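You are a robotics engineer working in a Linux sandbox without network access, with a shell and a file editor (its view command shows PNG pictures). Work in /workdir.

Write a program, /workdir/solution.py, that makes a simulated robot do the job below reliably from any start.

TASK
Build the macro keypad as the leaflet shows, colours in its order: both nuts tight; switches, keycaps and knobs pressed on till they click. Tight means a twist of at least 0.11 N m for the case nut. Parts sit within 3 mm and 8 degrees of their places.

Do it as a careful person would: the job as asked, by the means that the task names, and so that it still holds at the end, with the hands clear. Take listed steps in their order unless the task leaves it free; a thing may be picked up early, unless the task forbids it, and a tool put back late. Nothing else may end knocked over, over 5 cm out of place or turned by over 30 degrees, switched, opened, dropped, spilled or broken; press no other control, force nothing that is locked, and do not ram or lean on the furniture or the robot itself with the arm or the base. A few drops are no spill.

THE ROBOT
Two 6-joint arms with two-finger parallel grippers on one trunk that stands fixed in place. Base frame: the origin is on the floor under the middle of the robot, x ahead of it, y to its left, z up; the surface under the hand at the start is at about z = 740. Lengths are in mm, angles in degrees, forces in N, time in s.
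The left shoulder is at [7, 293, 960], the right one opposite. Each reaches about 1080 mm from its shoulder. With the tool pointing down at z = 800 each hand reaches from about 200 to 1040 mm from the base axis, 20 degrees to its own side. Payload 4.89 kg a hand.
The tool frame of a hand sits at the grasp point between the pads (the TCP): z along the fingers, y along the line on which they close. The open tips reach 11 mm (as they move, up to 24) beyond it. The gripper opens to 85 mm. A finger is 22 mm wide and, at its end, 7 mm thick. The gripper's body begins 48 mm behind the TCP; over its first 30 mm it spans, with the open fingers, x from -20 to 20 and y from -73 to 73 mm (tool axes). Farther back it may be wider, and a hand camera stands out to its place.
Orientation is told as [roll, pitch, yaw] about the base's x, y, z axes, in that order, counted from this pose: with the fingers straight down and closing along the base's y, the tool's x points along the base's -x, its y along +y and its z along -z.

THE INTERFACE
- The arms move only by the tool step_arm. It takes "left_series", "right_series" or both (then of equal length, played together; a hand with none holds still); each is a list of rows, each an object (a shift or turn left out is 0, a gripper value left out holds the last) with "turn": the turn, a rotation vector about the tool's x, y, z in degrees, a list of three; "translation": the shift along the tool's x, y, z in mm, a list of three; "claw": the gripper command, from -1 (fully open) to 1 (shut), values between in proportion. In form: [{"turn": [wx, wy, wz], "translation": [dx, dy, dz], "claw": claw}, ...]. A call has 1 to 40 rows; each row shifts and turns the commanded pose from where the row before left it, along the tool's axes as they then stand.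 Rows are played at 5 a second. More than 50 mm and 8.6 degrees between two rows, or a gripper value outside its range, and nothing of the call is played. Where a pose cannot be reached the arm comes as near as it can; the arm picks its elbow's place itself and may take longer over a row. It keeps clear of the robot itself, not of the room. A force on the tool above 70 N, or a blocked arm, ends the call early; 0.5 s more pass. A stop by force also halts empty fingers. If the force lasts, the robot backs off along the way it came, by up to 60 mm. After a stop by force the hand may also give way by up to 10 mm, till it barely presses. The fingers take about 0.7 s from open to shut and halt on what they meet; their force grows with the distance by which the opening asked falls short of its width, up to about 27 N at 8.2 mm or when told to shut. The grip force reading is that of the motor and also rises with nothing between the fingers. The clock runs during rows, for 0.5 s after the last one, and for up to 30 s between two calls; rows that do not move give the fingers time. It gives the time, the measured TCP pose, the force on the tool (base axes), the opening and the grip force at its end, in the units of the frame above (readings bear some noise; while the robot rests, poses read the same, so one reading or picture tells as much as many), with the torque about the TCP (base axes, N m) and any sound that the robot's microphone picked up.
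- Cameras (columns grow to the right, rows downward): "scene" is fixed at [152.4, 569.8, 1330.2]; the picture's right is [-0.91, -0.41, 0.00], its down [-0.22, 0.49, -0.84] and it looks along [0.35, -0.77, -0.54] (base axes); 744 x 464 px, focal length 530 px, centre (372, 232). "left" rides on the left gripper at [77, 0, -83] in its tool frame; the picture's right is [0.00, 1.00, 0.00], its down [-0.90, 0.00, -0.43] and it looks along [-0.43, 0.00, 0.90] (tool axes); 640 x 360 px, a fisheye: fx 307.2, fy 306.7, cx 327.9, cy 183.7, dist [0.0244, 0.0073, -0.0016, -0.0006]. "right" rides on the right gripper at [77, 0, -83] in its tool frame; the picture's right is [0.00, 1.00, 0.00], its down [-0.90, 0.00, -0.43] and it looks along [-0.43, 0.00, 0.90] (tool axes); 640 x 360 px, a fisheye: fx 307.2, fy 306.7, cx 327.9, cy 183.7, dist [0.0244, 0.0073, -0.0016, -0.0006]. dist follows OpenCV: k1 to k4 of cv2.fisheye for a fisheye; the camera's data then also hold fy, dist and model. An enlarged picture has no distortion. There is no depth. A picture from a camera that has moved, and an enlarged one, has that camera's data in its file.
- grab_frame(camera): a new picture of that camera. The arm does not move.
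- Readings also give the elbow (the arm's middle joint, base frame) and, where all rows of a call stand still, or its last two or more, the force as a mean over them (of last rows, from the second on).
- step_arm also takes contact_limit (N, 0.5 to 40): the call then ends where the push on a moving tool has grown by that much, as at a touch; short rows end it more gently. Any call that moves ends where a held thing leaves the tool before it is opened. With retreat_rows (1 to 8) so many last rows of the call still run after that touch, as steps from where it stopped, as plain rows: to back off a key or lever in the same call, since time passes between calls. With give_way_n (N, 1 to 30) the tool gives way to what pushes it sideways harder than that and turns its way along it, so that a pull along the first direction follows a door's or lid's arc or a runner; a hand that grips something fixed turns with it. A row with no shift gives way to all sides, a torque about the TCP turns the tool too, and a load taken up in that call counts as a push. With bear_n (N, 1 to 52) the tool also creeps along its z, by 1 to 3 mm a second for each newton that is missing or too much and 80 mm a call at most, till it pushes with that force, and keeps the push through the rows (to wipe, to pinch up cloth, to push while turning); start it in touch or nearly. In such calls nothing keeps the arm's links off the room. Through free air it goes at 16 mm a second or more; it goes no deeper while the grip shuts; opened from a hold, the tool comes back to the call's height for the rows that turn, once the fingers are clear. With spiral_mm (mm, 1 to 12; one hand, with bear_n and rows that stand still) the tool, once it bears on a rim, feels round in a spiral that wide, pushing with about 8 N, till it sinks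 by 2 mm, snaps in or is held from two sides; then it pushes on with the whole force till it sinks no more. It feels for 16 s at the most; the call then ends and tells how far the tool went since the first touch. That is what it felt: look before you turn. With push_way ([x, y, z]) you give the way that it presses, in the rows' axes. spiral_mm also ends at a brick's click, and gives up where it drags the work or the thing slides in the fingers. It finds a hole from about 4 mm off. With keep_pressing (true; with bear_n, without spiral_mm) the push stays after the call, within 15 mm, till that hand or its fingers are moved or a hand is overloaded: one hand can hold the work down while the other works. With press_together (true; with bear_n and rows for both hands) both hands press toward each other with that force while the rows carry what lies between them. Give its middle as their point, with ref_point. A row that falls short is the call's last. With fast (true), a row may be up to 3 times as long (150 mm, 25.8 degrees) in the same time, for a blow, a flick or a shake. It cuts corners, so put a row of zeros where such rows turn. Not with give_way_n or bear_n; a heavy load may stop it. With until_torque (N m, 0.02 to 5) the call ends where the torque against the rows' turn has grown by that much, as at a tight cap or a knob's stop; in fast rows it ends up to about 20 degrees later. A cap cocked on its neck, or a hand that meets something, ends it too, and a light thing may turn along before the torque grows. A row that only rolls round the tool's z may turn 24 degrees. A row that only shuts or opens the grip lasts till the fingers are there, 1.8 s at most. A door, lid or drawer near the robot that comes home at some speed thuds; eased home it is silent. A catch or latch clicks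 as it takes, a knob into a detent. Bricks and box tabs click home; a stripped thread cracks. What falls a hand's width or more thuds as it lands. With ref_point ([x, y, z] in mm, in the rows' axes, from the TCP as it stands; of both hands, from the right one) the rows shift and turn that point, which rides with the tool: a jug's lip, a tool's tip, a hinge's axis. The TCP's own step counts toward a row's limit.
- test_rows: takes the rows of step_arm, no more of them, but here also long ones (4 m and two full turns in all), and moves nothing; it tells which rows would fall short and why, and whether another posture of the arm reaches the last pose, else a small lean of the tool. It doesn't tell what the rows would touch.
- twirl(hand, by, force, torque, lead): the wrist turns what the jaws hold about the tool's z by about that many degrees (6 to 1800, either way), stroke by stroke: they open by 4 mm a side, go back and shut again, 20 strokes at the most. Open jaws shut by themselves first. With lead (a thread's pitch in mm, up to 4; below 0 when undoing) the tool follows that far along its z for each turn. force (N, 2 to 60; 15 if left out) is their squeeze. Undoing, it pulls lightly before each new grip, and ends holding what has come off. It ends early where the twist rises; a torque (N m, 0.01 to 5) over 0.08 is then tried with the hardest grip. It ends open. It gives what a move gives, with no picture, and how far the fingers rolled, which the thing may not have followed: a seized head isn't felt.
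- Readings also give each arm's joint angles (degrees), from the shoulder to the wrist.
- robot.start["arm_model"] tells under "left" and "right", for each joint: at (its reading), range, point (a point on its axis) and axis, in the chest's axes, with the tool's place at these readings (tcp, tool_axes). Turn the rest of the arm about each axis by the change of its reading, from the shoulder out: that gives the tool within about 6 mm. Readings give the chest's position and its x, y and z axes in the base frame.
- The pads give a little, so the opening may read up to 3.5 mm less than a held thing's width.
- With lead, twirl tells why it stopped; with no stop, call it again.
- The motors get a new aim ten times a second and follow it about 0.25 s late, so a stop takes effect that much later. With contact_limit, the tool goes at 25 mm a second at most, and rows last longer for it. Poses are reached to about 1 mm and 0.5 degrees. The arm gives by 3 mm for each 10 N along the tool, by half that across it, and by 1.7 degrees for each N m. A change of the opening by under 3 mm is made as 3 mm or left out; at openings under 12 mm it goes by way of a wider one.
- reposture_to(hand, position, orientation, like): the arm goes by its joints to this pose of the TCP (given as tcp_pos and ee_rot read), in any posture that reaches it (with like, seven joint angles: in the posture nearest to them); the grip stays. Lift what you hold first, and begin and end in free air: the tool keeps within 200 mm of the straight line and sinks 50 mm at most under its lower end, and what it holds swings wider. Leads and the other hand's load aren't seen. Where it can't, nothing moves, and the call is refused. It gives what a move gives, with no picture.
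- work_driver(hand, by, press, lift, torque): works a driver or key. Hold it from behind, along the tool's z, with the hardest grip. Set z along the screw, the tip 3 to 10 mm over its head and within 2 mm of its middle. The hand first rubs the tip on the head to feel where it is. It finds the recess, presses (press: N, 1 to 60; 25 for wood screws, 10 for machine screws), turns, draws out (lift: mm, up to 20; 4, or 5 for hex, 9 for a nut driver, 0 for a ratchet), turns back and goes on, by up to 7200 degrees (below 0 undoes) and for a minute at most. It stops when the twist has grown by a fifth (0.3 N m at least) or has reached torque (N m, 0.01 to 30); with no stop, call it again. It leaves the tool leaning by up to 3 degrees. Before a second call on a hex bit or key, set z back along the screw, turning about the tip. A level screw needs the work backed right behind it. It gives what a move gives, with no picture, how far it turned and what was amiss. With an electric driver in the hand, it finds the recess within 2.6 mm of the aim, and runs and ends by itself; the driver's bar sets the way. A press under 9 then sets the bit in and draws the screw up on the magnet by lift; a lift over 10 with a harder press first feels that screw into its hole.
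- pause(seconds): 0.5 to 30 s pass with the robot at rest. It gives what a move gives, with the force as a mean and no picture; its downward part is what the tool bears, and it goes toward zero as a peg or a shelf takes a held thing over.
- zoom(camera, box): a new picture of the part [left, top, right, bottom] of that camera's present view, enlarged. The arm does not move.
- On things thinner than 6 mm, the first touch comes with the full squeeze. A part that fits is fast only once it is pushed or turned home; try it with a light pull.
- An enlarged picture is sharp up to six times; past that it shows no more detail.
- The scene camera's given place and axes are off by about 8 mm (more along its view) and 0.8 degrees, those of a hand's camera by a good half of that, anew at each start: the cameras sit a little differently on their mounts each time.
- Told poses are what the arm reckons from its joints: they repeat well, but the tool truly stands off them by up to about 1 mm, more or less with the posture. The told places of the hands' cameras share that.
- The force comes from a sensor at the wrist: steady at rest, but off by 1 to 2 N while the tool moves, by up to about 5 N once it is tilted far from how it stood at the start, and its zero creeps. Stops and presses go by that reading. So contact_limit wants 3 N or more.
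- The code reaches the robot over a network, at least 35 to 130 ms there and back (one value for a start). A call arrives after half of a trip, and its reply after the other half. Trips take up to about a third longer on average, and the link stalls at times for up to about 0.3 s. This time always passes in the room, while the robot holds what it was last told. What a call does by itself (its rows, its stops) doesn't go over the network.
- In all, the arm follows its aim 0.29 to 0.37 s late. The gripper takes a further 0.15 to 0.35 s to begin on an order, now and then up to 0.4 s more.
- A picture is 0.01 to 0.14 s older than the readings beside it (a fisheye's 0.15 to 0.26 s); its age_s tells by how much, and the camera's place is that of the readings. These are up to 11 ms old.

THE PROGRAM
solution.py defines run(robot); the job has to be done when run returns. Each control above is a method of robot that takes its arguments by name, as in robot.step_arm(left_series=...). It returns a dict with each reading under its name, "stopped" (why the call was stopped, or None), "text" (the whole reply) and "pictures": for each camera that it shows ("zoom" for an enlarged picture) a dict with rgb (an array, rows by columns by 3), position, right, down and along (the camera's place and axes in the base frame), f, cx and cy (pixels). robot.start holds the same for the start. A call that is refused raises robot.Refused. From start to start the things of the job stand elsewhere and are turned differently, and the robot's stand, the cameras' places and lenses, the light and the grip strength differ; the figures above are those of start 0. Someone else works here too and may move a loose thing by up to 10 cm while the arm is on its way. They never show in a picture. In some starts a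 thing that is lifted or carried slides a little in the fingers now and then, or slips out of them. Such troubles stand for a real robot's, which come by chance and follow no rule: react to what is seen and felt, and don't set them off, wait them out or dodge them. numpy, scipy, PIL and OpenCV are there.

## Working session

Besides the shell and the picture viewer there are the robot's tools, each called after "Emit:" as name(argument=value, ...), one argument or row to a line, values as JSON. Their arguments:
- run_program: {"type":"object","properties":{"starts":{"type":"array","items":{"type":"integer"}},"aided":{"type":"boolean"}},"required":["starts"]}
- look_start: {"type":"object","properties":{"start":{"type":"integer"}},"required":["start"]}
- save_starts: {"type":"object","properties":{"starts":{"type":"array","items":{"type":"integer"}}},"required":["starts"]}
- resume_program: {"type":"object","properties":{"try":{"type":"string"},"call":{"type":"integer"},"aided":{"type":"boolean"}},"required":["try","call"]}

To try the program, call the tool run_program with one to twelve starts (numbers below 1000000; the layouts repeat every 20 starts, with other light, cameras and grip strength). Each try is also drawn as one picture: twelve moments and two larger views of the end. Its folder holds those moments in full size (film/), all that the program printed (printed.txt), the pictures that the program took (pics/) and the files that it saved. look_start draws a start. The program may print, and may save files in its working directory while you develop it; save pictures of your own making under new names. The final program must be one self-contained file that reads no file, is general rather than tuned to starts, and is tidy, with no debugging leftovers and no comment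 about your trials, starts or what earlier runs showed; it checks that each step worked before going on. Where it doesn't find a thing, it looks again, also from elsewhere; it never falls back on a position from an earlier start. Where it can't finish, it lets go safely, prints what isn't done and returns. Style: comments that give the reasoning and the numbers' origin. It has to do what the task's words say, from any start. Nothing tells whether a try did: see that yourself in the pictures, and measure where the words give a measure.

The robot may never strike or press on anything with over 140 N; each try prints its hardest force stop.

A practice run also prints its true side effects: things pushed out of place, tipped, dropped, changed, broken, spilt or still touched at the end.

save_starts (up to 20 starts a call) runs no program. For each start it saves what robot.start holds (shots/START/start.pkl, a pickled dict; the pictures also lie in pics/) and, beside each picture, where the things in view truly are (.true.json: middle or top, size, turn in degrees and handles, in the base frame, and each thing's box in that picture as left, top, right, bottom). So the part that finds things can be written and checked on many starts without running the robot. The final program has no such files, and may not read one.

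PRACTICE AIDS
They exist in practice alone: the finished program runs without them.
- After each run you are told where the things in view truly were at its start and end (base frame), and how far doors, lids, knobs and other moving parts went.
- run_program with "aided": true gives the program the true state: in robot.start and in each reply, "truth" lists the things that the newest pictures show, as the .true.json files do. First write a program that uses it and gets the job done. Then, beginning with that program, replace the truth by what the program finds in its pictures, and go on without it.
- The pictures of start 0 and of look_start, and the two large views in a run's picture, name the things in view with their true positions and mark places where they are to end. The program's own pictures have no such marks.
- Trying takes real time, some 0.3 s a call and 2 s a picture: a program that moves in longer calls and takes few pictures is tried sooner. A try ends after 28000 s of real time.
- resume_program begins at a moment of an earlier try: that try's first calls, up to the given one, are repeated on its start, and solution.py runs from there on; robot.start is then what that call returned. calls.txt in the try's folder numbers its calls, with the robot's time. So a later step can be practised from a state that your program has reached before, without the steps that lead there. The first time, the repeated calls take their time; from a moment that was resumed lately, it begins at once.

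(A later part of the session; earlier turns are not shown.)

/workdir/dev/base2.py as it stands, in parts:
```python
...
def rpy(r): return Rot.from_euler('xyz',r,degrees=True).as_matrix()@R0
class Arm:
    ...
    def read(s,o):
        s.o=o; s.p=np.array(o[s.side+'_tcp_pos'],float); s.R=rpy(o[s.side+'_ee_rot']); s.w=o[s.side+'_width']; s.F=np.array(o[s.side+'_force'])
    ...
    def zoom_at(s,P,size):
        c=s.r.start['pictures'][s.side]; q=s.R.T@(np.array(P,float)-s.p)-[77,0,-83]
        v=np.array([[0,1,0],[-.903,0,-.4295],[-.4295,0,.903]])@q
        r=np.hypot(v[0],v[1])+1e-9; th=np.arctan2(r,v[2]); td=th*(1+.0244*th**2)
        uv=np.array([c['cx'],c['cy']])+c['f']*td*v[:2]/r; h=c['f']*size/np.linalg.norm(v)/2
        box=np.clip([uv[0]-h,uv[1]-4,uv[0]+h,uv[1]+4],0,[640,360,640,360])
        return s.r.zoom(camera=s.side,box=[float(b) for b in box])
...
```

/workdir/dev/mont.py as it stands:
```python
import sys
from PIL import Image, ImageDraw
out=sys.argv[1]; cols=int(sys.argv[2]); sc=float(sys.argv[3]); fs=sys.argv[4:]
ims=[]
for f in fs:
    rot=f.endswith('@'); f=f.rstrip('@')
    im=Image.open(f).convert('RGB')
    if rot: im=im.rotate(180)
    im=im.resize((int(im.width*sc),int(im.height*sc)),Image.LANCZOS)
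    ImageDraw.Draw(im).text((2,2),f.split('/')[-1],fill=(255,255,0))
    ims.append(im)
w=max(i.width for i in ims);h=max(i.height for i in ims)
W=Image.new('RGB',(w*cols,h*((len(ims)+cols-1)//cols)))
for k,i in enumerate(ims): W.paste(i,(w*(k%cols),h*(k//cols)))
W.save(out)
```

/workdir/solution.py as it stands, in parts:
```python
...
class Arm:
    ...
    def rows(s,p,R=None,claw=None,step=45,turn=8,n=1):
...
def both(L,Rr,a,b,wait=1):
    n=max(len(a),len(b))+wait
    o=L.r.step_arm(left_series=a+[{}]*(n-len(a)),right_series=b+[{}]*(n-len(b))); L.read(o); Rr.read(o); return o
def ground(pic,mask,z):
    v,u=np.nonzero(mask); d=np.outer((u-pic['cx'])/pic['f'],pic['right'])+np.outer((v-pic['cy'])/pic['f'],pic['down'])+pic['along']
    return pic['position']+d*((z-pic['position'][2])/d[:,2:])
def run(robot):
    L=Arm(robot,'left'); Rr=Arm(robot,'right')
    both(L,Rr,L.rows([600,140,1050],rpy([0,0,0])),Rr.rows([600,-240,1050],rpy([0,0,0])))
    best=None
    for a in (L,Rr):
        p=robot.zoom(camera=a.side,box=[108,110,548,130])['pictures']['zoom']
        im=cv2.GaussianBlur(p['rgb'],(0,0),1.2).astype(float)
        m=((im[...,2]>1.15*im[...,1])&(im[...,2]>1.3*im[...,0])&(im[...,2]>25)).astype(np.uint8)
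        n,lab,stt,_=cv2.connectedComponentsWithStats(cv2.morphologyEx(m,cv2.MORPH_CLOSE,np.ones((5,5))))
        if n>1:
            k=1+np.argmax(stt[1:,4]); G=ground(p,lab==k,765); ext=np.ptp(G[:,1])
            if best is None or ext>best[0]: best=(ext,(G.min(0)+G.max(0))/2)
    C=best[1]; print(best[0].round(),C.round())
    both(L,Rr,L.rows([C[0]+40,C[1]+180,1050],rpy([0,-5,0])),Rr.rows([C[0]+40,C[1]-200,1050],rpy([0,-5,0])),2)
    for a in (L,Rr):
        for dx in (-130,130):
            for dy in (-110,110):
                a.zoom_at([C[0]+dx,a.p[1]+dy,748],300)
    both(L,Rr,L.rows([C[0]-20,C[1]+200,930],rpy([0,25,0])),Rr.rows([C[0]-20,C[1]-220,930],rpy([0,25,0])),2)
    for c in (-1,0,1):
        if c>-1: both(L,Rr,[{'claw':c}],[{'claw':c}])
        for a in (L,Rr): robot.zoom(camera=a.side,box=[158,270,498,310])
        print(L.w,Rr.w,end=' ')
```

Emit:
run_program(
  starts=[10,11,12,13,14,15,16,17,18,19],
)

```text
start 10: the program crashed; ended at 4 s after 5 calls; force stops 0; side effects: none; picture: runs/006_start10/film.png
truly, at the start (base frame, mm): brass weight middle [748.0, 228.0, 753.0], turned -85.0 degrees; battery pack middle [834.0, 327.0, 753.0], turned -31.0 degrees; circuit board middle [793.0, 54.0, 768.0], turned -72.0 degrees; switch plate middle [836.0, 86.0, 752.0], turned 97.0 degrees; case nut middle [781.0, -138.0, 756.0], turned 87.0 degrees; case nut middle [765.0, -235.0, 756.0], turned 143.0 degrees; keypad switch middle [599.0, 91.0, 757.0], turned -41.0 degrees; keypad switch middle [495.0, 325.0, 749.0], turned -51.0 degrees; keypad switch middle [599.0, 205.0, 757.0], turned 53.0 degrees; keypad switch middle [540.0, 185.0, 749.0], turned 125.0 degrees; keypad switch middle [646.0, 206.0, 757.0], turned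 -81.0 degrees; keypad switch middle [667.0, 169.0, 757.0], turned 89.0 degrees; red blank keycap middle [553.0, -177.0, 746.0], turned 78.0 degrees; orange blank keycap middle [668.0, -266.0, 754.0], turned 164.0 degrees; yellow blank keycap middle [555.0, -218.0, 746.0], turned 44.0 degrees; green blank keycap middle [477.0, -197.0, 746.0], turned 114.0 degrees
truly, at the end (base frame, mm): brass weight middle [748.0, 228.0, 753.0], turned -85.0 degrees; battery pack middle [834.0, 327.0, 753.0], turned -31.0 degrees; circuit board middle [793.0, 54.0, 768.0], turned -72.0 degrees; switch plate middle [836.0, 86.0, 752.0], turned 97.0 degrees; case nut middle [781.0, -138.0, 756.0], turned 87.0 degrees; case nut middle [765.0, -235.0, 756.0], turned 143.0 degrees; keypad switch middle [599.0, 91.0, 757.0], turned -41.0 degrees; keypad switch middle [495.0, 325.0, 749.0], turned -51.0 degrees; keypad switch middle [599.0, 205.0, 757.0], turned 53.0 degrees; keypad switch middle [540.0, 185.0, 749.0], turned 125.0 degrees; keypad switch middle [646.0, 206.0, 757.0], turned -81.0 degrees; keypad switch middle [667.0, 169.0, 757.0], turned 89.0 degrees; red blank keycap middle [553.0, -177.0, 746.0], turned 78.0 degrees; orange blank keycap middle [668.0, -266.0, 754.0], turned 164.0 degrees; yellow blank keycap middle [555.0, -218.0, 746.0], turned 44.0 degrees; green blank keycap middle [477.0, -197.0, 746.0], turned 114.0 degrees
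257.0 [656.   6. 765.]
Traceback (most recent call last):
  File "solution.py", line 58, in run
    a.zoom_at([C[0]+dx,a.p[1]+dy,748],300)
    ~~~~~~~~~^^^^^^^^^^^^^^^^^^^^^^^^^^^^^
  File "solution.py", line 34, in zoom_at
    return s.r.zoom(camera=s.side,box=[float(b) for b in box])
           ~~~~~~~~^^^^^^^^^^^^^^^^^^^^^^^^^^^^^^^^^^^^^^^^^^^
Refused: the box must be [left, top, right, bottom]

start 11: the program crashed; ended at 4 s after 5 calls; force stops 0; side effects: none; picture: runs/006_start11/film.png
truly, at the start (base frame, mm): brass weight middle [804.0, 191.0, 753.0], turned -9.0 degrees; battery pack middle [784.0, 320.0, 753.0], turned 180.0 degrees; circuit board middle [848.0, 192.0, 767.0], turned -96.0 degrees; switch plate middle [879.0, 3.0, 752.0], turned -90.0 degrees; case nut middle [822.0, -158.0, 756.0], turned -80.0 degrees; case nut middle [771.0, -319.0, 756.0], turned -101.0 degrees; keypad switch middle [622.0, 119.0, 757.0], turned -99.0 degrees; keypad switch middle [635.0, 300.0, 757.0], turned 137.0 degrees; keypad switch middle [694.0, 199.0, 757.0], turned 28.0 degrees; keypad switch middle [535.0, 114.0, 749.0], turned 51.0 degrees; keypad switch middle [565.0, 180.0, 749.0], turned -75.0 degrees; keypad switch middle [690.0, 251.0, 757.0], turned 29.0 degrees; red blank keycap middle [465.0, -89.0, 746.0], turned 18.0 degrees; orange blank keycap middle [658.0, -239.0, 754.0], turned -93.0 degrees; yellow blank keycap middle [585.0, -203.0, 746.0], turned -169.0 degrees; green blank keycap middle [641.0, -188.0, 754.0], turned 89.0 degrees
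truly, at the end (base frame, mm): brass weight middle [804.0, 191.0, 753.0], turned -9.0 degrees; battery pack middle [784.0, 320.0, 753.0], turned 180.0 degrees; circuit board middle [848.0, 192.0, 767.0], turned -96.0 degrees; switch plate middle [879.0, 3.0, 752.0], turned -90.0 degrees; case nut middle [822.0, -158.0, 756.0], turned -80.0 degrees; case nut middle [771.0, -319.0, 756.0], turned -101.0 degrees; keypad switch middle [622.0, 119.0, 757.0], turned -99.0 degrees; keypad switch middle [635.0, 300.0, 757.0], turned 137.0 degrees; keypad switch middle [694.0, 199.0, 757.0], turned 28.0 degrees; keypad switch middle [535.0, 114.0, 749.0], turned 51.0 degrees; keypad switch middle [565.0, 180.0, 749.0], turned -75.0 degrees; keypad switch middle [690.0, 251.0, 757.0], turned 29.0 degrees; red blank keycap middle [465.0, -89.0, 746.0], turned 18.0 degrees; orange blank keycap middle [658.0, -239.0, 754.0], turned -93.0 degrees; yellow blank keycap middle [585.0, -203.0, 746.0], turned -169.0 degrees; green blank keycap middle [641.0, -188.0, 754.0], turned 89.0 degrees
261.0 [705.  -7. 765.]
Traceback (most recent call last):
  File "solution.py", line 58, in run
    a.zoom_at([C[0]+dx,a.p[1]+dy,748],300)
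    ~~~~~~~~~^^^^^^^^^^^^^^^^^^^^^^^^^^^^^
  File "solution.py", line 34, in zoom_at
    return s.r.zoom(camera=s.side,box=[float(b) for b in box])
           ~~~~~~~~^^^^^^^^^^^^^^^^^^^^^^^^^^^^^^^^^^^^^^^^^^^
Refused: the box must be [left, top, right, bottom]

start 12: the program crashed; ended at 4 s after 5 calls; force stops 0; side effects: none; picture: runs/006_start12/film.png
truly, at the start (base frame, mm): brass weight middle [804.0, 152.0, 753.0], turned -49.0 degrees; battery pack middle [785.0, 239.0, 753.0], turned 142.0 degrees; circuit board middle [841.0, 3.0, 768.0], turned -89.0 degrees; switch plate middle [879.0, -47.0, 752.0], turned -90.0 degrees; case nut middle [760.0, -230.0, 756.0], turned -100.0 degrees; case nut middle [967.0, -326.0, 748.0], turned 143.0 degrees; keypad switch middle [644.0, 50.0, 757.0], turned 44.0 degrees; keypad switch middle [480.0, 133.0, 749.0], turned 61.0 degrees; keypad switch middle [638.0, 129.0, 757.0], turned -31.0 degrees; keypad switch middle [629.0, 207.0, 757.0], turned -4.0 degrees; keypad switch middle [603.0, 241.0, 748.0], turned 1.0 degrees; keypad switch middle [542.0, 86.0, 749.0], turned 49.0 degrees; red blank keycap middle [647.0, -323.0, 754.0], turned -156.0 degrees; orange blank keycap middle [711.0, -232.0, 754.0], turned 32.0 degrees; yellow blank keycap middle [514.0, -374.0, 746.0], turned -85.0 degrees; green blank keycap middle [707.0, -334.0, 754.0], turned 112.0 degrees
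truly, at the end (base frame, mm): brass weight middle [804.0, 152.0, 753.0], turned -49.0 degrees; battery pack middle [785.0, 239.0, 753.0], turned 142.0 degrees; circuit board middle [841.0, 3.0, 768.0], turned -89.0 degrees; switch plate middle [879.0, -47.0, 752.0], turned -90.0 degrees; case nut middle [760.0, -230.0, 756.0], turned -100.0 degrees; case nut middle [967.0, -326.0, 748.0], turned 143.0 degrees; keypad switch middle [644.0, 50.0, 757.0], turned 44.0 degrees; keypad switch middle [480.0, 133.0, 749.0], turned 61.0 degrees; keypad switch middle [638.0, 129.0, 757.0], turned -31.0 degrees; keypad switch middle [629.0, 207.0, 757.0], turned -4.0 degrees; keypad switch middle [603.0, 241.0, 748.0], turned 1.0 degrees; keypad switch middle [542.0, 86.0, 749.0], turned 49.0 degrees; red blank keycap middle [647.0, -323.0, 754.0], turned -156.0 degrees; orange blank keycap middle [711.0, -232.0, 754.0], turned 32.0 degrees; yellow blank keycap middle [514.0, -374.0, 746.0], turned -85.0 degrees; green blank keycap middle [707.0, -334.0, 754.0], turned 112.0 degrees
265.0 [709. -40. 765.]
Traceback (most recent call last):
  File "solution.py", line 58, in run
    a.zoom_at([C[0]+dx,a.p[1]+dy,748],300)
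    ~~~~~~~~~^^^^^^^^^^^^^^^^^^^^^^^^^^^^^
  File "solution.py", line 34, in zoom_at
    return s.r.zoom(camera=s.side,box=[float(b) for b in box])
           ~~~~~~~~^^^^^^^^^^^^^^^^^^^^^^^^^^^^^^^^^^^^^^^^^^^
Refused: the box must be [left, top, right, bottom]

start 13: the program crashed; ended at 3 s after 5 calls; force stops 0; side effects: none; picture: runs/006_start13/film.png
truly, at the start (base frame, mm): brass weight middle [667.0, 151.0, 753.0], turned -114.0 degrees; battery pack middle [713.0, 339.0, 751.0], turned -177.0 degrees; circuit board middle [672.0, -3.0, 768.0], turned -74.0 degrees; switch plate middle [729.0, 3.0, 752.0], turned -90.0 degrees; case nut middle [751.0, -153.0, 756.0], turned -131.0 degrees; case nut middle [678.0, -366.0, 748.0], turned -44.0 degrees; keypad switch middle [453.0, 155.0, 749.0], turned -89.0 degrees; keypad switch middle [580.0, 327.0, 757.0], turned -13.0 degrees; keypad switch middle [446.0, 197.0, 748.0], turned 148.0 degrees; keypad switch middle [488.0, 297.0, 757.0], turned 76.0 degrees; keypad switch middle [504.0, 184.0, 757.0], turned 32.0 degrees; keypad switch middle [337.0, 188.0, 749.0], turned 108.0 degrees; red blank keycap middle [395.0, -187.0, 746.0], turned -9.0 degrees; orange blank keycap middle [405.0, -237.0, 746.0], turned -18.0 degrees; yellow blank keycap middle [578.0, -287.0, 754.0], turned -82.0 degrees; green blank keycap middle [483.0, -295.0, 754.0], turned -65.0 degrees
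truly, at the end (base frame, mm): brass weight middle [667.0, 151.0, 753.0], turned -114.0 degrees; battery pack middle [713.0, 339.0, 751.0], turned -177.0 degrees; circuit board middle [672.0, -3.0, 768.0], turned -74.0 degrees; switch plate middle [729.0, 3.0, 752.0], turned -90.0 degrees; case nut middle [751.0, -153.0, 756.0], turned -131.0 degrees; case nut middle [678.0, -366.0, 748.0], turned -44.0 degrees; keypad switch middle [453.0, 155.0, 749.0], turned -89.0 degrees; keypad switch middle [580.0, 327.0, 757.0], turned -13.0 degrees; keypad switch middle [446.0, 197.0, 748.0], turned 148.0 degrees; keypad switch middle [488.0, 297.0, 757.0], turned 76.0 degrees; keypad switch middle [504.0, 184.0, 757.0], turned 32.0 degrees; keypad switch middle [337.0, 188.0, 749.0], turned 108.0 degrees; red blank keycap middle [395.0, -187.0, 746.0], turned -9.0 degrees; orange blank keycap middle [405.0, -237.0, 746.0], turned -18.0 degrees; yellow blank keycap middle [578.0, -287.0, 754.0], turned -82.0 degrees; green blank keycap middle [483.0, -295.0, 754.0], turned -65.0 degrees
251.0 [564.   3. 765.]
Traceback (most recent call last):
  File "solution.py", line 58, in run
    a.zoom_at([C[0]+dx,a.p[1]+dy,748],300)
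    ~~~~~~~~~^^^^^^^^^^^^^^^^^^^^^^^^^^^^^
  File "solution.py", line 34, in zoom_at
    return s.r.zoom(camera=s.side,box=[float(b) for b in box])
           ~~~~~~~~^^^^^^^^^^^^^^^^^^^^^^^^^^^^^^^^^^^^^^^^^^^
Refused: the box must be [left, top, right, bottom]

start 14: the program crashed; ended at 3 s after 5 calls; force stops 0; side effects: none; picture: runs/006_start14/film.png
truly, at the start (base frame, mm): brass weight middle [714.0, 84.0, 753.0], turned -140.0 degrees; battery pack middle [775.0, 228.0, 753.0], turned -48.0 degrees; circuit board middle [754.0, -102.0, 768.0], turned -71.0 degrees; switch plate middle [779.0, -97.0, 752.0], turned -90.0 degrees; case nut middle [711.0, -276.0, 756.0], turned 99.0 degrees; case nut middle [876.0, -357.0, 748.0], turned 10.0 degrees; keypad switch middle [421.0, 230.0, 749.0], turned 160.0 degrees; keypad switch middle [393.0, 113.0, 749.0], turned 131.0 degrees; keypad switch middle [601.0, 76.0, 757.0], turned -178.0 degrees; keypad switch middle [532.0, 113.0, 757.0], turned 50.0 degrees; keypad switch middle [505.0, 29.0, 748.0], turned 95.0 degrees; keypad switch middle [529.0, 195.0, 757.0], turned -127.0 degrees; red blank keycap middle [476.0, -287.0, 746.0], turned -21.0 degrees; orange blank keycap middle [504.0, -385.0, 746.0], turned -102.0 degrees; yellow blank keycap middle [378.0, -412.0, 746.0], turned -4.0 degrees; green blank keycap middle [533.0, -289.0, 754.0], turned 64.0 degrees
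truly, at the end (base frame, mm): brass weight middle [714.0, 84.0, 753.0], turned -140.0 degrees; battery pack middle [775.0, 228.0, 753.0], turned -48.0 degrees; circuit board middle [754.0, -102.0, 768.0], turned -71.0 degrees; switch plate middle [779.0, -97.0, 752.0], turned -90.0 degrees; case nut middle [711.0, -276.0, 756.0], turned 99.0 degrees; case nut middle [876.0, -357.0, 748.0], turned 10.0 degrees; keypad switch middle [421.0, 230.0, 749.0], turned 160.0 degrees; keypad switch middle [393.0, 113.0, 749.0], turned 131.0 degrees; keypad switch middle [601.0, 76.0, 757.0], turned -178.0 degrees; keypad switch middle [532.0, 113.0, 757.0], turned 50.0 degrees; keypad switch middle [505.0, 29.0, 748.0], turned 95.0 degrees; keypad switch middle [529.0, 195.0, 757.0], turned -127.0 degrees; red blank keycap middle [476.0, -287.0, 746.0], turned -21.0 degrees; orange blank keycap middle [504.0, -385.0, 746.0], turned -102.0 degrees; yellow blank keycap middle [378.0, -412.0, 746.0], turned -4.0 degrees; green blank keycap middle [533.0, -289.0, 754.0], turned 64.0 degrees
257.0 [606. -92. 765.]
Traceback (most recent call last):
  File "solution.py", line 58, in run
    a.zoom_at([C[0]+dx,a.p[1]+dy,748],300)
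    ~~~~~~~~~^^^^^^^^^^^^^^^^^^^^^^^^^^^^^
  File "solution.py", line 34, in zoom_at
    return s.r.zoom(camera=s.side,box=[float(b) for b in box])
           ~~~~~~~~^^^^^^^^^^^^^^^^^^^^^^^^^^^^^^^^^^^^^^^^^^^
Refused: the box must be [left, top, right, bottom]

start 15: the program crashed; ended at 3 s after 5 calls; force stops 0; side effects: none; picture: runs/006_start15/film.png
truly, at the start (base frame, mm): brass weight middle [638.0, 208.0, 753.0], turned 92.0 degrees; battery pack middle [749.0, 288.0, 753.0], turned 40.0 degrees; circuit board middle [653.0, 99.0, 769.0], turned 90.0 degrees; switch plate middle [725.0, -27.0, 752.0], turned -103.0 degrees; case nut middle [635.0, -149.0, 756.0], turned 67.0 degrees; case nut middle [667.0, -233.0, 756.0], turned -97.0 degrees; keypad switch middle [458.0, 283.0, 749.0], turned -180.0 degrees; keypad switch middle [562.0, 156.0, 757.0], turned 66.0 degrees; keypad switch middle [429.0, 172.0, 749.0], turned 179.0 degrees; keypad switch middle [484.0, 249.0, 757.0], turned 73.0 degrees; keypad switch middle [527.0, 161.0, 757.0], turned -173.0 degrees; keypad switch middle [503.0, 116.0, 757.0], turned 57.0 degrees; red blank keycap middle [515.0, -276.0, 754.0], turned 78.0 degrees; orange blank keycap middle [408.0, -184.0, 746.0], turned -161.0 degrees; yellow blank keycap middle [459.0, -238.0, 750.0], turned 78.0 degrees; green blank keycap middle [499.0, -82.0, 754.0], turned 177.0 degrees
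truly, at the end (base frame, mm): brass weight middle [638.0, 208.0, 753.0], turned 92.0 degrees; battery pack middle [749.0, 288.0, 753.0], turned 40.0 degrees; circuit board middle [653.0, 99.0, 769.0], turned 90.0 degrees; switch plate middle [725.0, -27.0, 752.0], turned -103.0 degrees; case nut middle [635.0, -149.0, 756.0], turned 67.0 degrees; case nut middle [667.0, -233.0, 756.0], turned -97.0 degrees; keypad switch middle [458.0, 283.0, 749.0], turned -180.0 degrees; keypad switch middle [562.0, 156.0, 757.0], turned 66.0 degrees; keypad switch middle [429.0, 172.0, 749.0], turned 179.0 degrees; keypad switch middle [484.0, 249.0, 757.0], turned 73.0 degrees; keypad switch middle [527.0, 161.0, 757.0], turned -173.0 degrees; keypad switch middle [503.0, 116.0, 757.0], turned 57.0 degrees; red blank keycap middle [515.0, -276.0, 754.0], turned 78.0 degrees; orange blank keycap middle [408.0, -184.0, 746.0], turned -161.0 degrees; yellow blank keycap middle [459.0, -238.0, 750.0], turned 78.0 degrees; green blank keycap middle [499.0, -82.0, 754.0], turned 177.0 degrees
262.0 [560.  -4. 765.]
Traceback (most recent call last):
  File "solution.py", line 58, in run
    a.zoom_at([C[0]+dx,a.p[1]+dy,748],300)
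    ~~~~~~~~~^^^^^^^^^^^^^^^^^^^^^^^^^^^^^
  File "solution.py", line 34, in zoom_at
    return s.r.zoom(camera=s.side,box=[float(b) for b in box])
           ~~~~~~~~^^^^^^^^^^^^^^^^^^^^^^^^^^^^^^^^^^^^^^^^^^^
Refused: the box must be [left, top, right, bottom]

start 16: the program crashed; ended at 5 s after 5 calls; force stops 0; side effects: none; picture: runs/006_start16/film.png
truly, at the start (base frame, mm): brass weight middle [795.0, 21.0, 753.0], turned 179.0 degrees; circuit board middle [801.0, 65.0, 769.0], turned -90.0 degrees; switch plate middle [879.0, -147.0, 752.0], turned -90.0 degrees; case nut middle [929.0, -291.0, 749.0], turned -91.0 degrees; case nut middle [885.0, -412.0, 756.0], turned -114.0 degrees; keypad switch middle [630.0, 109.0, 757.0], turned 49.0 degrees; keypad switch middle [548.0, -64.0, 749.0], turned 141.0 degrees; keypad switch middle [516.0, -14.0, 749.0], turned 28.0 degrees; keypad switch middle [639.0, -54.0, 757.0], turned -52.0 degrees; keypad switch middle [478.0, 22.0, 749.0], turned -172.0 degrees; keypad switch middle [589.0, 187.0, 749.0], turned -166.0 degrees; red blank keycap middle [597.0, -363.0, 746.0], turned -115.0 degrees; orange blank keycap middle [737.0, -382.0, 754.0], turned -27.0 degrees; yellow blank keycap middle [590.0, -416.0, 746.0], turned 84.0 degrees; green blank keycap middle [660.0, -445.0, 754.0], turned 155.0 degrees; blue blank keycap middle [697.0, -356.0, 754.0], turned 128.0 degrees
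truly, at the end (base frame, mm): brass weight middle [795.0, 21.0, 753.0], turned 179.0 degrees; circuit board middle [801.0, 65.0, 769.0], turned -90.0 degrees; switch plate middle [879.0, -147.0, 752.0], turned -90.0 degrees; case nut middle [929.0, -291.0, 749.0], turned -91.0 degrees; case nut middle [885.0, -412.0, 756.0], turned -114.0 degrees; keypad switch middle [630.0, 109.0, 757.0], turned 49.0 degrees; keypad switch middle [548.0, -64.0, 749.0], turned 141.0 degrees; keypad switch middle [516.0, -14.0, 749.0], turned 28.0 degrees; keypad switch middle [639.0, -54.0, 757.0], turned -52.0 degrees; keypad switch middle [478.0, 22.0, 749.0], turned -172.0 degrees; keypad switch middle [589.0, 187.0, 749.0], turned -166.0 degrees; red blank keycap middle [597.0, -363.0, 746.0], turned -115.0 degrees; orange blank keycap middle [737.0, -382.0, 754.0], turned -27.0 degrees; yellow blank keycap middle [590.0, -416.0, 746.0], turned 84.0 degrees; green blank keycap middle [660.0, -445.0, 754.0], turned 155.0 degrees; blue blank keycap middle [697.0, -356.0, 754.0], turned 128.0 degrees
259.0 [ 706. -148.  765.]
Traceback (most recent call last):
  File "solution.py", line 58, in run
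    a.zoom_at([C[0]+dx,a.p[1]+dy,748],300)
    ~~~~~~~~~^^^^^^^^^^^^^^^^^^^^^^^^^^^^^
  File "solution.py", line 34, in zoom_at
    return s.r.zoom(camera=s.side,box=[float(b) for b in box])
           ~~~~~~~~^^^^^^^^^^^^^^^^^^^^^^^^^^^^^^^^^^^^^^^^^^^
Refused: the box must be [left, top, right, bottom]

start 17: the program crashed; ended at 4 s after 5 calls; force stops 0; side effects: none; picture: runs/006_start17/film.png
truly, at the start (base frame, mm): battery pack middle [682.0, 153.0, 753.0], turned -70.0 degrees; circuit board middle [669.0, 27.0, 766.0], turned -74.0 degrees; switch plate middle [740.0, -200.0, 752.0], turned -87.0 degrees; case nut middle [747.0, -367.0, 756.0], turned -45.0 degrees; case nut middle [740.0, -476.0, 756.0], turned -11.0 degrees; keypad switch middle [430.0, 109.0, 749.0], turned -38.0 degrees; keypad switch middle [486.0, 8.0, 757.0], turned 2.0 degrees; keypad switch middle [458.0, 49.0, 749.0], turned -5.0 degrees; keypad switch middle [544.0, 79.0, 757.0], turned -53.0 degrees; keypad switch middle [457.0, -38.0, 749.0], turned -15.0 degrees; keypad switch middle [507.0, 132.0, 757.0], turned 0.0 degrees; red blank keycap middle [464.0, -354.0, 753.0], turned -50.0 degrees; orange blank keycap middle [456.0, -404.0, 746.0], turned 161.0 degrees; yellow blank keycap middle [457.0, -458.0, 750.0], turned -63.0 degrees; green blank keycap middle [509.0, -451.0, 754.0], turned 53.0 degrees; blue blank keycap middle [512.0, -343.0, 754.0], turned 30.0 degrees
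truly, at the end (base frame, mm): brass weight middle [695.0, -30.0, 753.0], turned 83.0 degrees; battery pack middle [682.0, 153.0, 753.0], turned -70.0 degrees; circuit board middle [669.0, 27.0, 766.0], turned -74.0 degrees; switch plate middle [740.0, -200.0, 752.0], turned -87.0 degrees; case nut middle [747.0, -367.0, 756.0], turned -45.0 degrees; case nut middle [740.0, -476.0, 756.0], turned -11.0 degrees; keypad switch middle [430.0, 109.0, 749.0], turned -38.0 degrees; keypad switch middle [486.0, 8.0, 757.0], turned 2.0 degrees; keypad switch middle [458.0, 49.0, 749.0], turned -5.0 degrees; keypad switch middle [544.0, 79.0, 757.0], turned -53.0 degrees; keypad switch middle [457.0, -38.0, 749.0], turned -15.0 degrees; keypad switch middle [507.0, 132.0, 757.0], turned 0.0 degrees; red blank keycap middle [464.0, -354.0, 753.0], turned -50.0 degrees; orange blank keycap middle [456.0, -404.0, 746.0], turned 161.0 degrees; yellow blank keycap middle [457.0, -458.0, 750.0], turned -63.0 degrees; green blank keycap middle [509.0, -451.0, 754.0], turned 53.0 degrees
249.0 [ 560. -150.  765.]
Traceback (most recent call last):
  File "solution.py", line 58, in run
    a.zoom_at([C[0]+dx,a.p[1]+dy,748],300)
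    ~~~~~~~~~^^^^^^^^^^^^^^^^^^^^^^^^^^^^^
  File "solution.py", line 34, in zoom_at
    return s.r.zoom(camera=s.side,box=[float(b) for b in box])
           ~~~~~~~~^^^^^^^^^^^^^^^^^^^^^^^^^^^^^^^^^^^^^^^^^^^
Refused: the box must be [left, top, right, bottom]

start 18: the program crashed; ended at 4 s after 5 calls; force stops 0; side effects: none; picture: runs/006_start18/film.png
truly, at the start (base frame, mm): brass weight middle [862.0, 90.0, 753.0], turned -35.0 degrees; battery pack middle [820.0, 214.0, 753.0], turned -174.0 degrees; circuit board middle [859.0, 42.0, 769.0], turned 68.0 degrees; switch plate middle [879.0, -97.0, 752.0], turned -90.0 degrees; case nut middle [761.0, -229.0, 757.0], turned 167.0 degrees; case nut middle [793.0, -441.0, 748.0], turned -164.0 degrees; keypad switch middle [503.0, 15.0, 749.0], turned -74.0 degrees; keypad switch middle [672.0, 229.0, 757.0], turned 88.0 degrees; keypad switch middle [728.0, 140.0, 757.0], turned -138.0 degrees; keypad switch middle [712.0, 59.0, 757.0], turned 15.0 degrees; keypad switch middle [555.0, 108.0, 749.0], turned -97.0 degrees; keypad switch middle [649.0, -12.0, 757.0], turned -35.0 degrees; red blank keycap middle [646.0, -398.0, 754.0], turned -81.0 degrees; orange blank keycap middle [550.0, -398.0, 746.0], turned 95.0 degrees; yellow blank keycap middle [653.0, -228.0, 754.0], turned 80.0 degrees; green blank keycap middle [560.0, -327.0, 746.0], turned -175.0 degrees
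truly, at the end (base frame, mm): brass weight middle [862.0, 90.0, 753.0], turned -35.0 degrees; battery pack middle [820.0, 214.0, 753.0], turned -174.0 degrees; circuit board middle [859.0, 42.0, 769.0], turned 68.0 degrees; switch plate middle [879.0, -97.0, 752.0], turned -90.0 degrees; case nut middle [761.0, -229.0, 757.0], turned 167.0 degrees; case nut middle [793.0, -441.0, 748.0], turned -164.0 degrees; keypad switch middle [503.0, 15.0, 749.0], turned -74.0 degrees; keypad switch middle [672.0, 229.0, 757.0], turned 88.0 degrees; keypad switch middle [728.0, 140.0, 757.0], turned -138.0 degrees; keypad switch middle [712.0, 59.0, 757.0], turned 15.0 degrees; keypad switch middle [555.0, 108.0, 749.0], turned -97.0 degrees; keypad switch middle [649.0, -12.0, 757.0], turned -35.0 degrees; red blank keycap middle [646.0, -398.0, 754.0], turned -81.0 degrees; orange blank keycap middle [550.0, -398.0, 746.0], turned 95.0 degrees; yellow blank keycap middle [653.0, -228.0, 754.0], turned 80.0 degrees; green blank keycap middle [560.0, -327.0, 746.0], turned -175.0 degrees
262.0 [710. -98. 765.]
Traceback (most recent call last):
  File "solution.py", line 58, in run
    a.zoom_at([C[0]+dx,a.p[1]+dy,748],300)
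    ~~~~~~~~~^^^^^^^^^^^^^^^^^^^^^^^^^^^^^
  File "solution.py", line 34, in zoom_at
    return s.r.zoom(camera=s.side,box=[float(b) for b in box])
           ~~~~~~~~^^^^^^^^^^^^^^^^^^^^^^^^^^^^^^^^^^^^^^^^^^^
Refused: the box must be [left, top, right, bottom]

start 19: the program crashed; ended at 3 s after 5 calls; force stops 0; side effects: none; picture: runs/006_start19/film.png
truly, at the start (base frame, mm): brass weight middle [644.0, 15.0, 753.0], turned 175.0 degrees; battery pack middle [675.0, 303.0, 753.0], turned -31.0 degrees; circuit board middle [651.0, 53.0, 769.0], turned -90.0 degrees; switch plate middle [729.0, 53.0, 752.0], turned -90.0 degrees; case nut middle [732.0, -149.0, 756.0], turned 131.0 degrees; case nut middle [831.0, -224.0, 748.0], turned -171.0 degrees; keypad switch middle [477.0, 284.0, 757.0], turned 106.0 degrees; keypad switch middle [470.0, 199.0, 757.0], turned 146.0 degrees; keypad switch middle [346.0, 164.0, 749.0], turned 8.0 degrees; keypad switch middle [575.0, 211.0, 757.0], turned 75.0 degrees; keypad switch middle [478.0, 353.0, 757.0], turned 163.0 degrees; keypad switch middle [516.0, 262.0, 757.0], turned -93.0 degrees; red blank keycap middle [479.0, -218.0, 754.0], turned -56.0 degrees; orange blank keycap middle [483.0, -61.0, 754.0], turned -100.0 degrees; yellow blank keycap middle [561.0, -255.0, 754.0], turned 143.0 degrees; green blank keycap middle [569.0, -152.0, 754.0], turned 33.0 degrees
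truly, at the end (base frame, mm): brass weight middle [644.0, 15.0, 753.0], turned 175.0 degrees; battery pack middle [675.0, 303.0, 753.0], turned -31.0 degrees; circuit board middle [651.0, 53.0, 769.0], turned -90.0 degrees; switch plate middle [729.0, 53.0, 752.0], turned -90.0 degrees; case nut middle [732.0, -149.0, 756.0], turned 131.0 degrees; case nut middle [831.0, -224.0, 748.0], turned -171.0 degrees; keypad switch middle [477.0, 284.0, 757.0], turned 106.0 degrees; keypad switch middle [470.0, 199.0, 757.0], turned 146.0 degrees; keypad switch middle [346.0, 164.0, 749.0], turned 8.0 degrees; keypad switch middle [575.0, 211.0, 757.0], turned 75.0 degrees; keypad switch middle [478.0, 353.0, 757.0], turned 163.0 degrees; keypad switch middle [516.0, 262.0, 757.0], turned -93.0 degrees; red blank keycap middle [479.0, -218.0, 754.0], turned -56.0 degrees; orange blank keycap middle [483.0, -61.0, 754.0], turned -100.0 degrees; yellow blank keycap middle [561.0, -255.0, 754.0], turned 143.0 degrees; green blank keycap middle [569.0, -152.0, 754.0], turned 33.0 degrees
255.0 [560.  51. 765.]
Traceback (most recent call last):
  File "solution.py", line 58, in run
    a.zoom_at([C[0]+dx,a.p[1]+dy,748],300)
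    ~~~~~~~~~^^^^^^^^^^^^^^^^^^^^^^^^^^^^^
  File "solution.py", line 34, in zoom_at
    return s.r.zoom(camera=s.side,box=[float(b) for b in box])
           ~~~~~~~~^^^^^^^^^^^^^^^^^^^^^^^^^^^^^^^^^^^^^^^^^^^
Refused: the box must be [left, top, right, bottom]
```

```bash
cd /workdir && rm -rf runs/005_* runs/006_*
python3 - <<'EOF'
s=open('dev/base2.py').read()
s=s.replace("        box=np.clip([uv[0]-h,uv[1]-4","        uv=np.clip(uv,[h,5],[640-h,355])\n        box=np.clip([uv[0]-h,uv[1]-4")
open('dev/base2.py','w').write(s)
t=open('solution.py').read()
t=s+t[t.index('def ground'):]
t=t.replace("[C[0]+40,C[1]+180,1050],rpy([0,-5,0])","[C[0]-10,C[1]+180,1050],rpy([0,0,0])").replace("[C[0]+40,C[1]-200,1050],rpy([0,-5,0])","[C[0]-10,C[1]-200,1050],rpy([0,0,0])")
open('solution.py','w').write(t)
EOF
```

```text
(no output)
```

Emit:
run_program(
  starts=[9],
)

```text
start 9: the program ran to its end; ended at 11 s after 21 calls; force stops 0; side effects: none; picture: runs/007_start9/film.png
truly, at the start (base frame, mm): brass weight middle [735.0, -119.0, 753.0], turned 113.0 degrees; battery pack middle [846.0, 101.0, 753.0], turned 71.0 degrees; circuit board middle [793.0, 15.0, 769.0], turned 77.0 degrees; switch plate middle [829.0, -147.0, 752.0], turned -90.0 degrees; case nut middle [753.0, -318.0, 756.0], turned 4.0 degrees; case nut middle [821.0, -447.0, 756.0], turned -46.0 degrees; keypad switch middle [480.0, -32.0, 749.0], turned -9.0 degrees; keypad switch middle [615.0, 180.0, 757.0], turned 2.0 degrees; keypad switch middle [576.0, 174.0, 757.0], turned -128.0 degrees; keypad switch middle [554.0, 62.0, 749.0], turned 175.0 degrees; keypad switch middle [685.0, 176.0, 757.0], turned -41.0 degrees; keypad switch middle [577.0, -58.0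, 757.0], turned -73.0 degrees; red blank keycap middle [648.0, -392.0, 754.0], turned -22.0 degrees; orange blank keycap middle [559.0, -206.0, 750.0], turned 92.0 degrees; yellow blank keycap middle [572.0, -445.0, 754.0], turned 143.0 degrees; green blank keycap middle [540.0, -357.0, 746.0], turned 176.0 degrees
truly, at the end (base frame, mm): brass weight middle [735.0, -119.0, 753.0], turned 113.0 degrees; battery pack middle [846.0, 101.0, 753.0], turned 71.0 degrees; circuit board middle [793.0, 15.0, 769.0], turned 77.0 degrees; switch plate middle [829.0, -147.0, 752.0], turned -90.0 degrees; case nut middle [753.0, -318.0, 756.0], turned 4.0 degrees; case nut middle [821.0, -447.0, 756.0], turned -46.0 degrees; keypad switch middle [480.0, -32.0, 749.0], turned -9.0 degrees; keypad switch middle [615.0, 180.0, 757.0], turned 2.0 degrees; keypad switch middle [576.0, 174.0, 757.0], turned -128.0 degrees; keypad switch middle [554.0, 62.0, 749.0], turned 175.0 degrees; keypad switch middle [685.0, 176.0, 757.0], turned -41.0 degrees; keypad switch middle [577.0, -58.0, 757.0], turned -73.0 degrees; red blank keycap middle [648.0, -392.0, 754.0], turned -22.0 degrees; orange blank keycap middle [559.0, -206.0, 750.0], turned 92.0 degrees; yellow blank keycap middle [572.0, -445.0, 754.0], turned 143.0 degrees; green blank keycap middle [540.0, -357.0, 746.0], turned 176.0 degrees
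261.0 [ 658. -144.  765.]
85.1 85.1 42.4 41.9 0.0 0.0
```

```bash
cd /workdir && python3 dev/mont.py /tmp/m.png 4 .6 runs/007_start9/pics/*zoom.png
```

```text
(no output)
```

View /tmp/m.png

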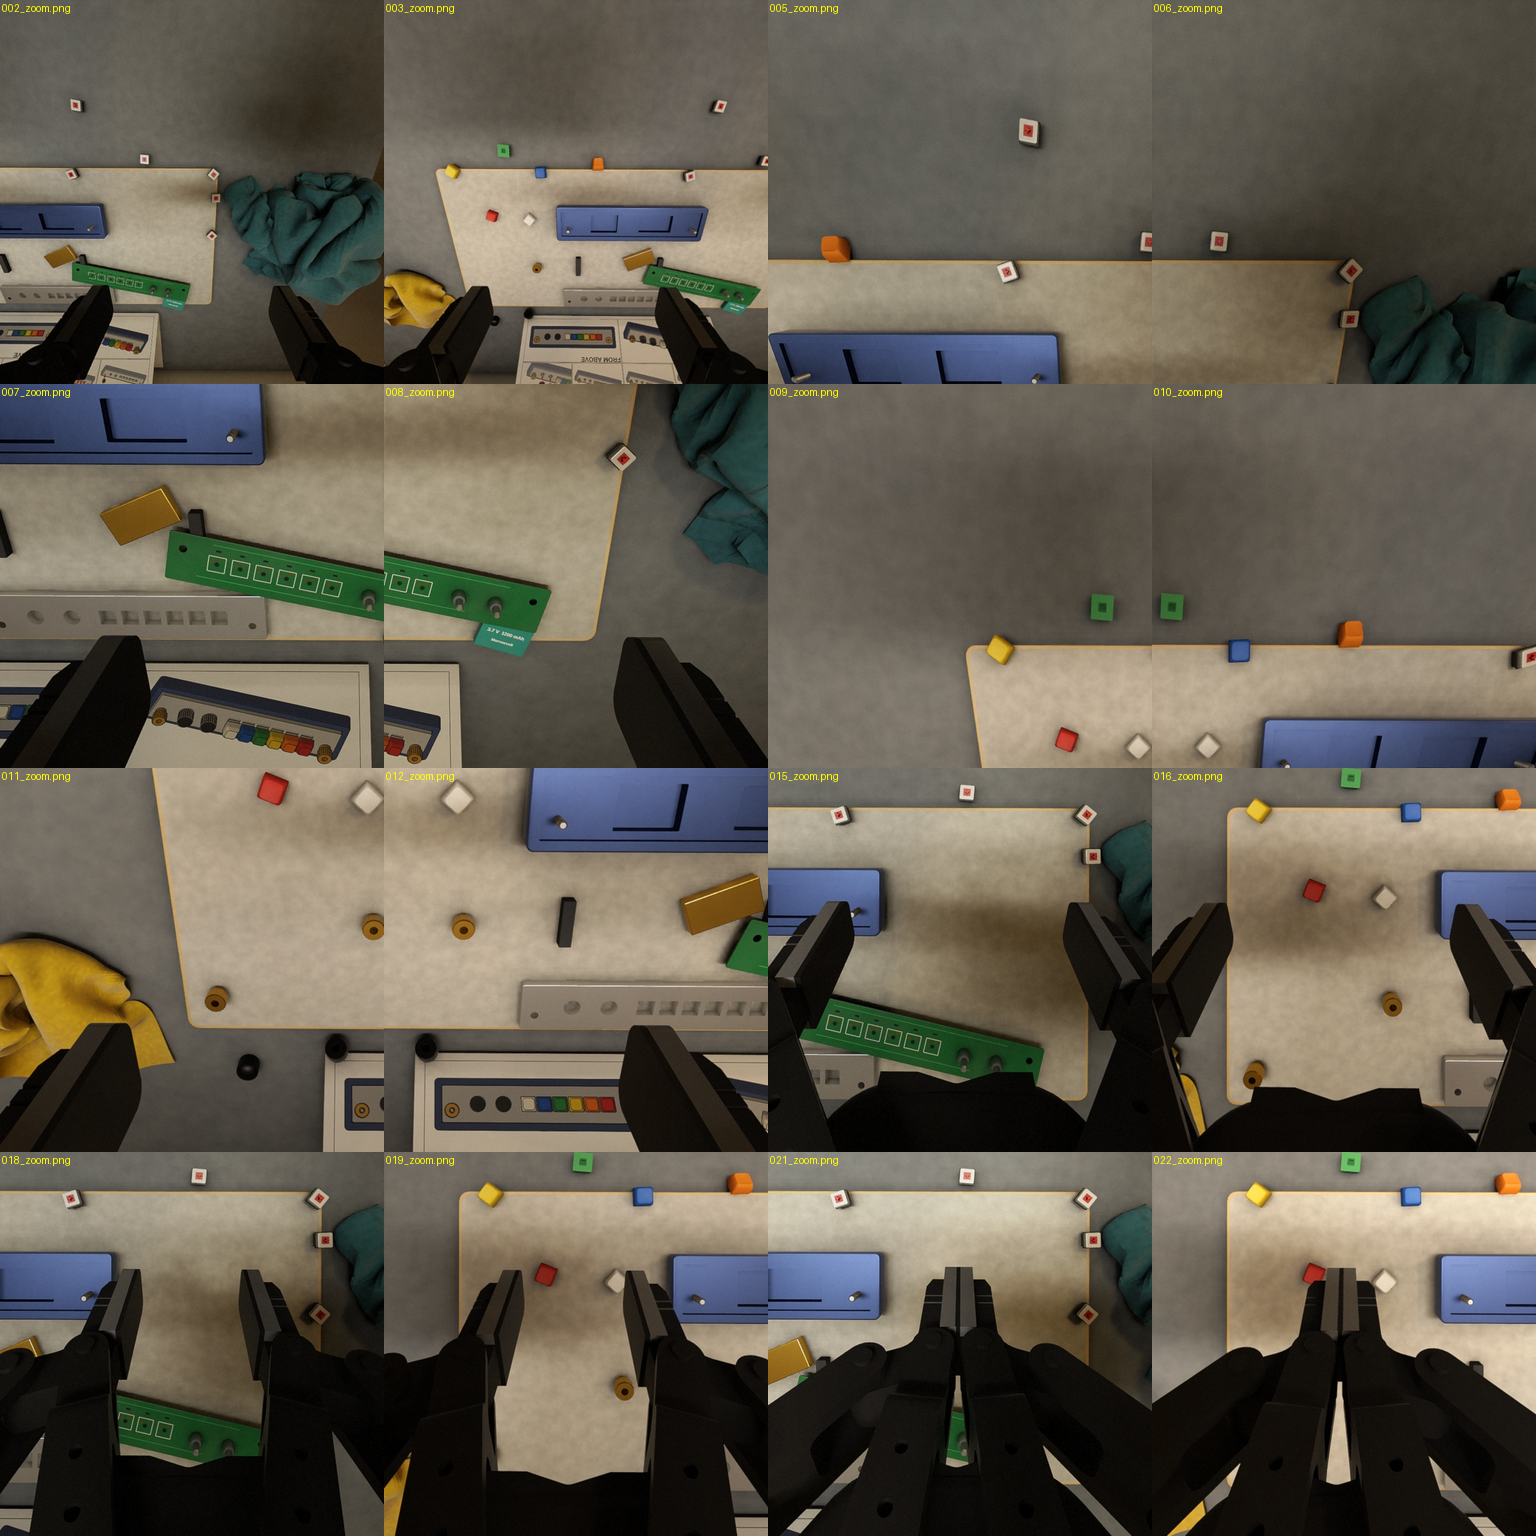

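```bash
cd /workdir && python3 - <<'EOF'
t=open('solution.py').read()
a=t.index("    C=best[1]"); b=t.index("    both(L,Rr,L.rows([C[0]-20")
t=t[:a]+'''    C=best[1]
    for dx in (130,-90):
        both(L,Rr,L.rows([C[0]+dx+50,C[1]+180,1050],rpy([0,0,0])),Rr.rows([C[0]+dx+50,C[1]-200,1050],rpy([0,0,0])),2)
        for a in (L,Rr):
            for box in ([108,50,388,60],[268,50,548,60]): robot.zoom(camera=a.side,box=box)
'''+t[b:]
t=t.replace("print(L.w,Rr.w,end=' ')","open('w.txt','a').write(f'{L.w} {Rr.w}\\n')")
open('solution.py','w').write(t)
EOF
```

```text
(no output)
```

Emit:
run_program(
  starts=[17],
)

```text
start 17: the program ran to its end; ended at 14 s after 22 calls; force stops 0; side effects: none; picture: runs/008_start17/film.png
truly, at the start (base frame, mm): battery pack middle [682.0, 153.0, 753.0], turned -70.0 degrees; circuit board middle [669.0, 27.0, 766.0], turned -74.0 degrees; switch plate middle [740.0, -200.0, 752.0], turned -87.0 degrees; case nut middle [747.0, -367.0, 756.0], turned -45.0 degrees; case nut middle [740.0, -476.0, 756.0], turned -11.0 degrees; keypad switch middle [430.0, 109.0, 749.0], turned -38.0 degrees; keypad switch middle [486.0, 8.0, 757.0], turned 2.0 degrees; keypad switch middle [458.0, 49.0, 749.0], turned -5.0 degrees; keypad switch middle [544.0, 79.0, 757.0], turned -53.0 degrees; keypad switch middle [457.0, -38.0, 749.0], turned -15.0 degrees; keypad switch middle [507.0, 132.0, 757.0], turned 0.0 degrees; red blank keycap middle [464.0, -354.0, 753.0], turned -50.0 degrees; orange blank keycap middle [456.0, -404.0, 746.0], turned 161.0 degrees; yellow blank keycap middle [457.0, -458.0, 750.0], turned -63.0 degrees; green blank keycap middle [509.0, -451.0, 754.0], turned 53.0 degrees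; blue blank keycap middle [512.0, -343.0, 754.0], turned 30.0 degrees
truly, at the end (base frame, mm): brass weight middle [695.0, -30.0, 753.0], turned 83.0 degrees; battery pack middle [682.0, 153.0, 753.0], turned -70.0 degrees; circuit board middle [669.0, 27.0, 766.0], turned -74.0 degrees; switch plate middle [740.0, -200.0, 752.0], turned -87.0 degrees; case nut middle [747.0, -367.0, 756.0], turned -45.0 degrees; case nut middle [740.0, -476.0, 756.0], turned -11.0 degrees; keypad switch middle [430.0, 109.0, 749.0], turned -38.0 degrees; keypad switch middle [486.0, 8.0, 757.0], turned 2.0 degrees; keypad switch middle [458.0, 49.0, 749.0], turned -5.0 degrees; keypad switch middle [544.0, 79.0, 757.0], turned -53.0 degrees; keypad switch middle [457.0, -38.0, 749.0], turned -15.0 degrees; keypad switch middle [507.0, 132.0, 757.0], turned 0.0 degrees; red blank keycap middle [464.0, -354.0, 753.0], turned -50.0 degrees; orange blank keycap middle [456.0, -404.0, 746.0], turned 161.0 degrees; yellow blank keycap middle [457.0, -458.0, 750.0], turned -63.0 degrees; green blank keycap middle [509.0, -451.0, 754.0], turned 53.0 degrees
```

```bash
cd /workdir && ls runs/008_start17; python3 dev/mont.py /tmp/m.png 4 .55 $(ls runs/008_start17/pics/*zoom.png | sed -n 3,10p)
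```

```text
calls.txt
film
film.png
pics
printed.txt
solution.py
w.txt
```

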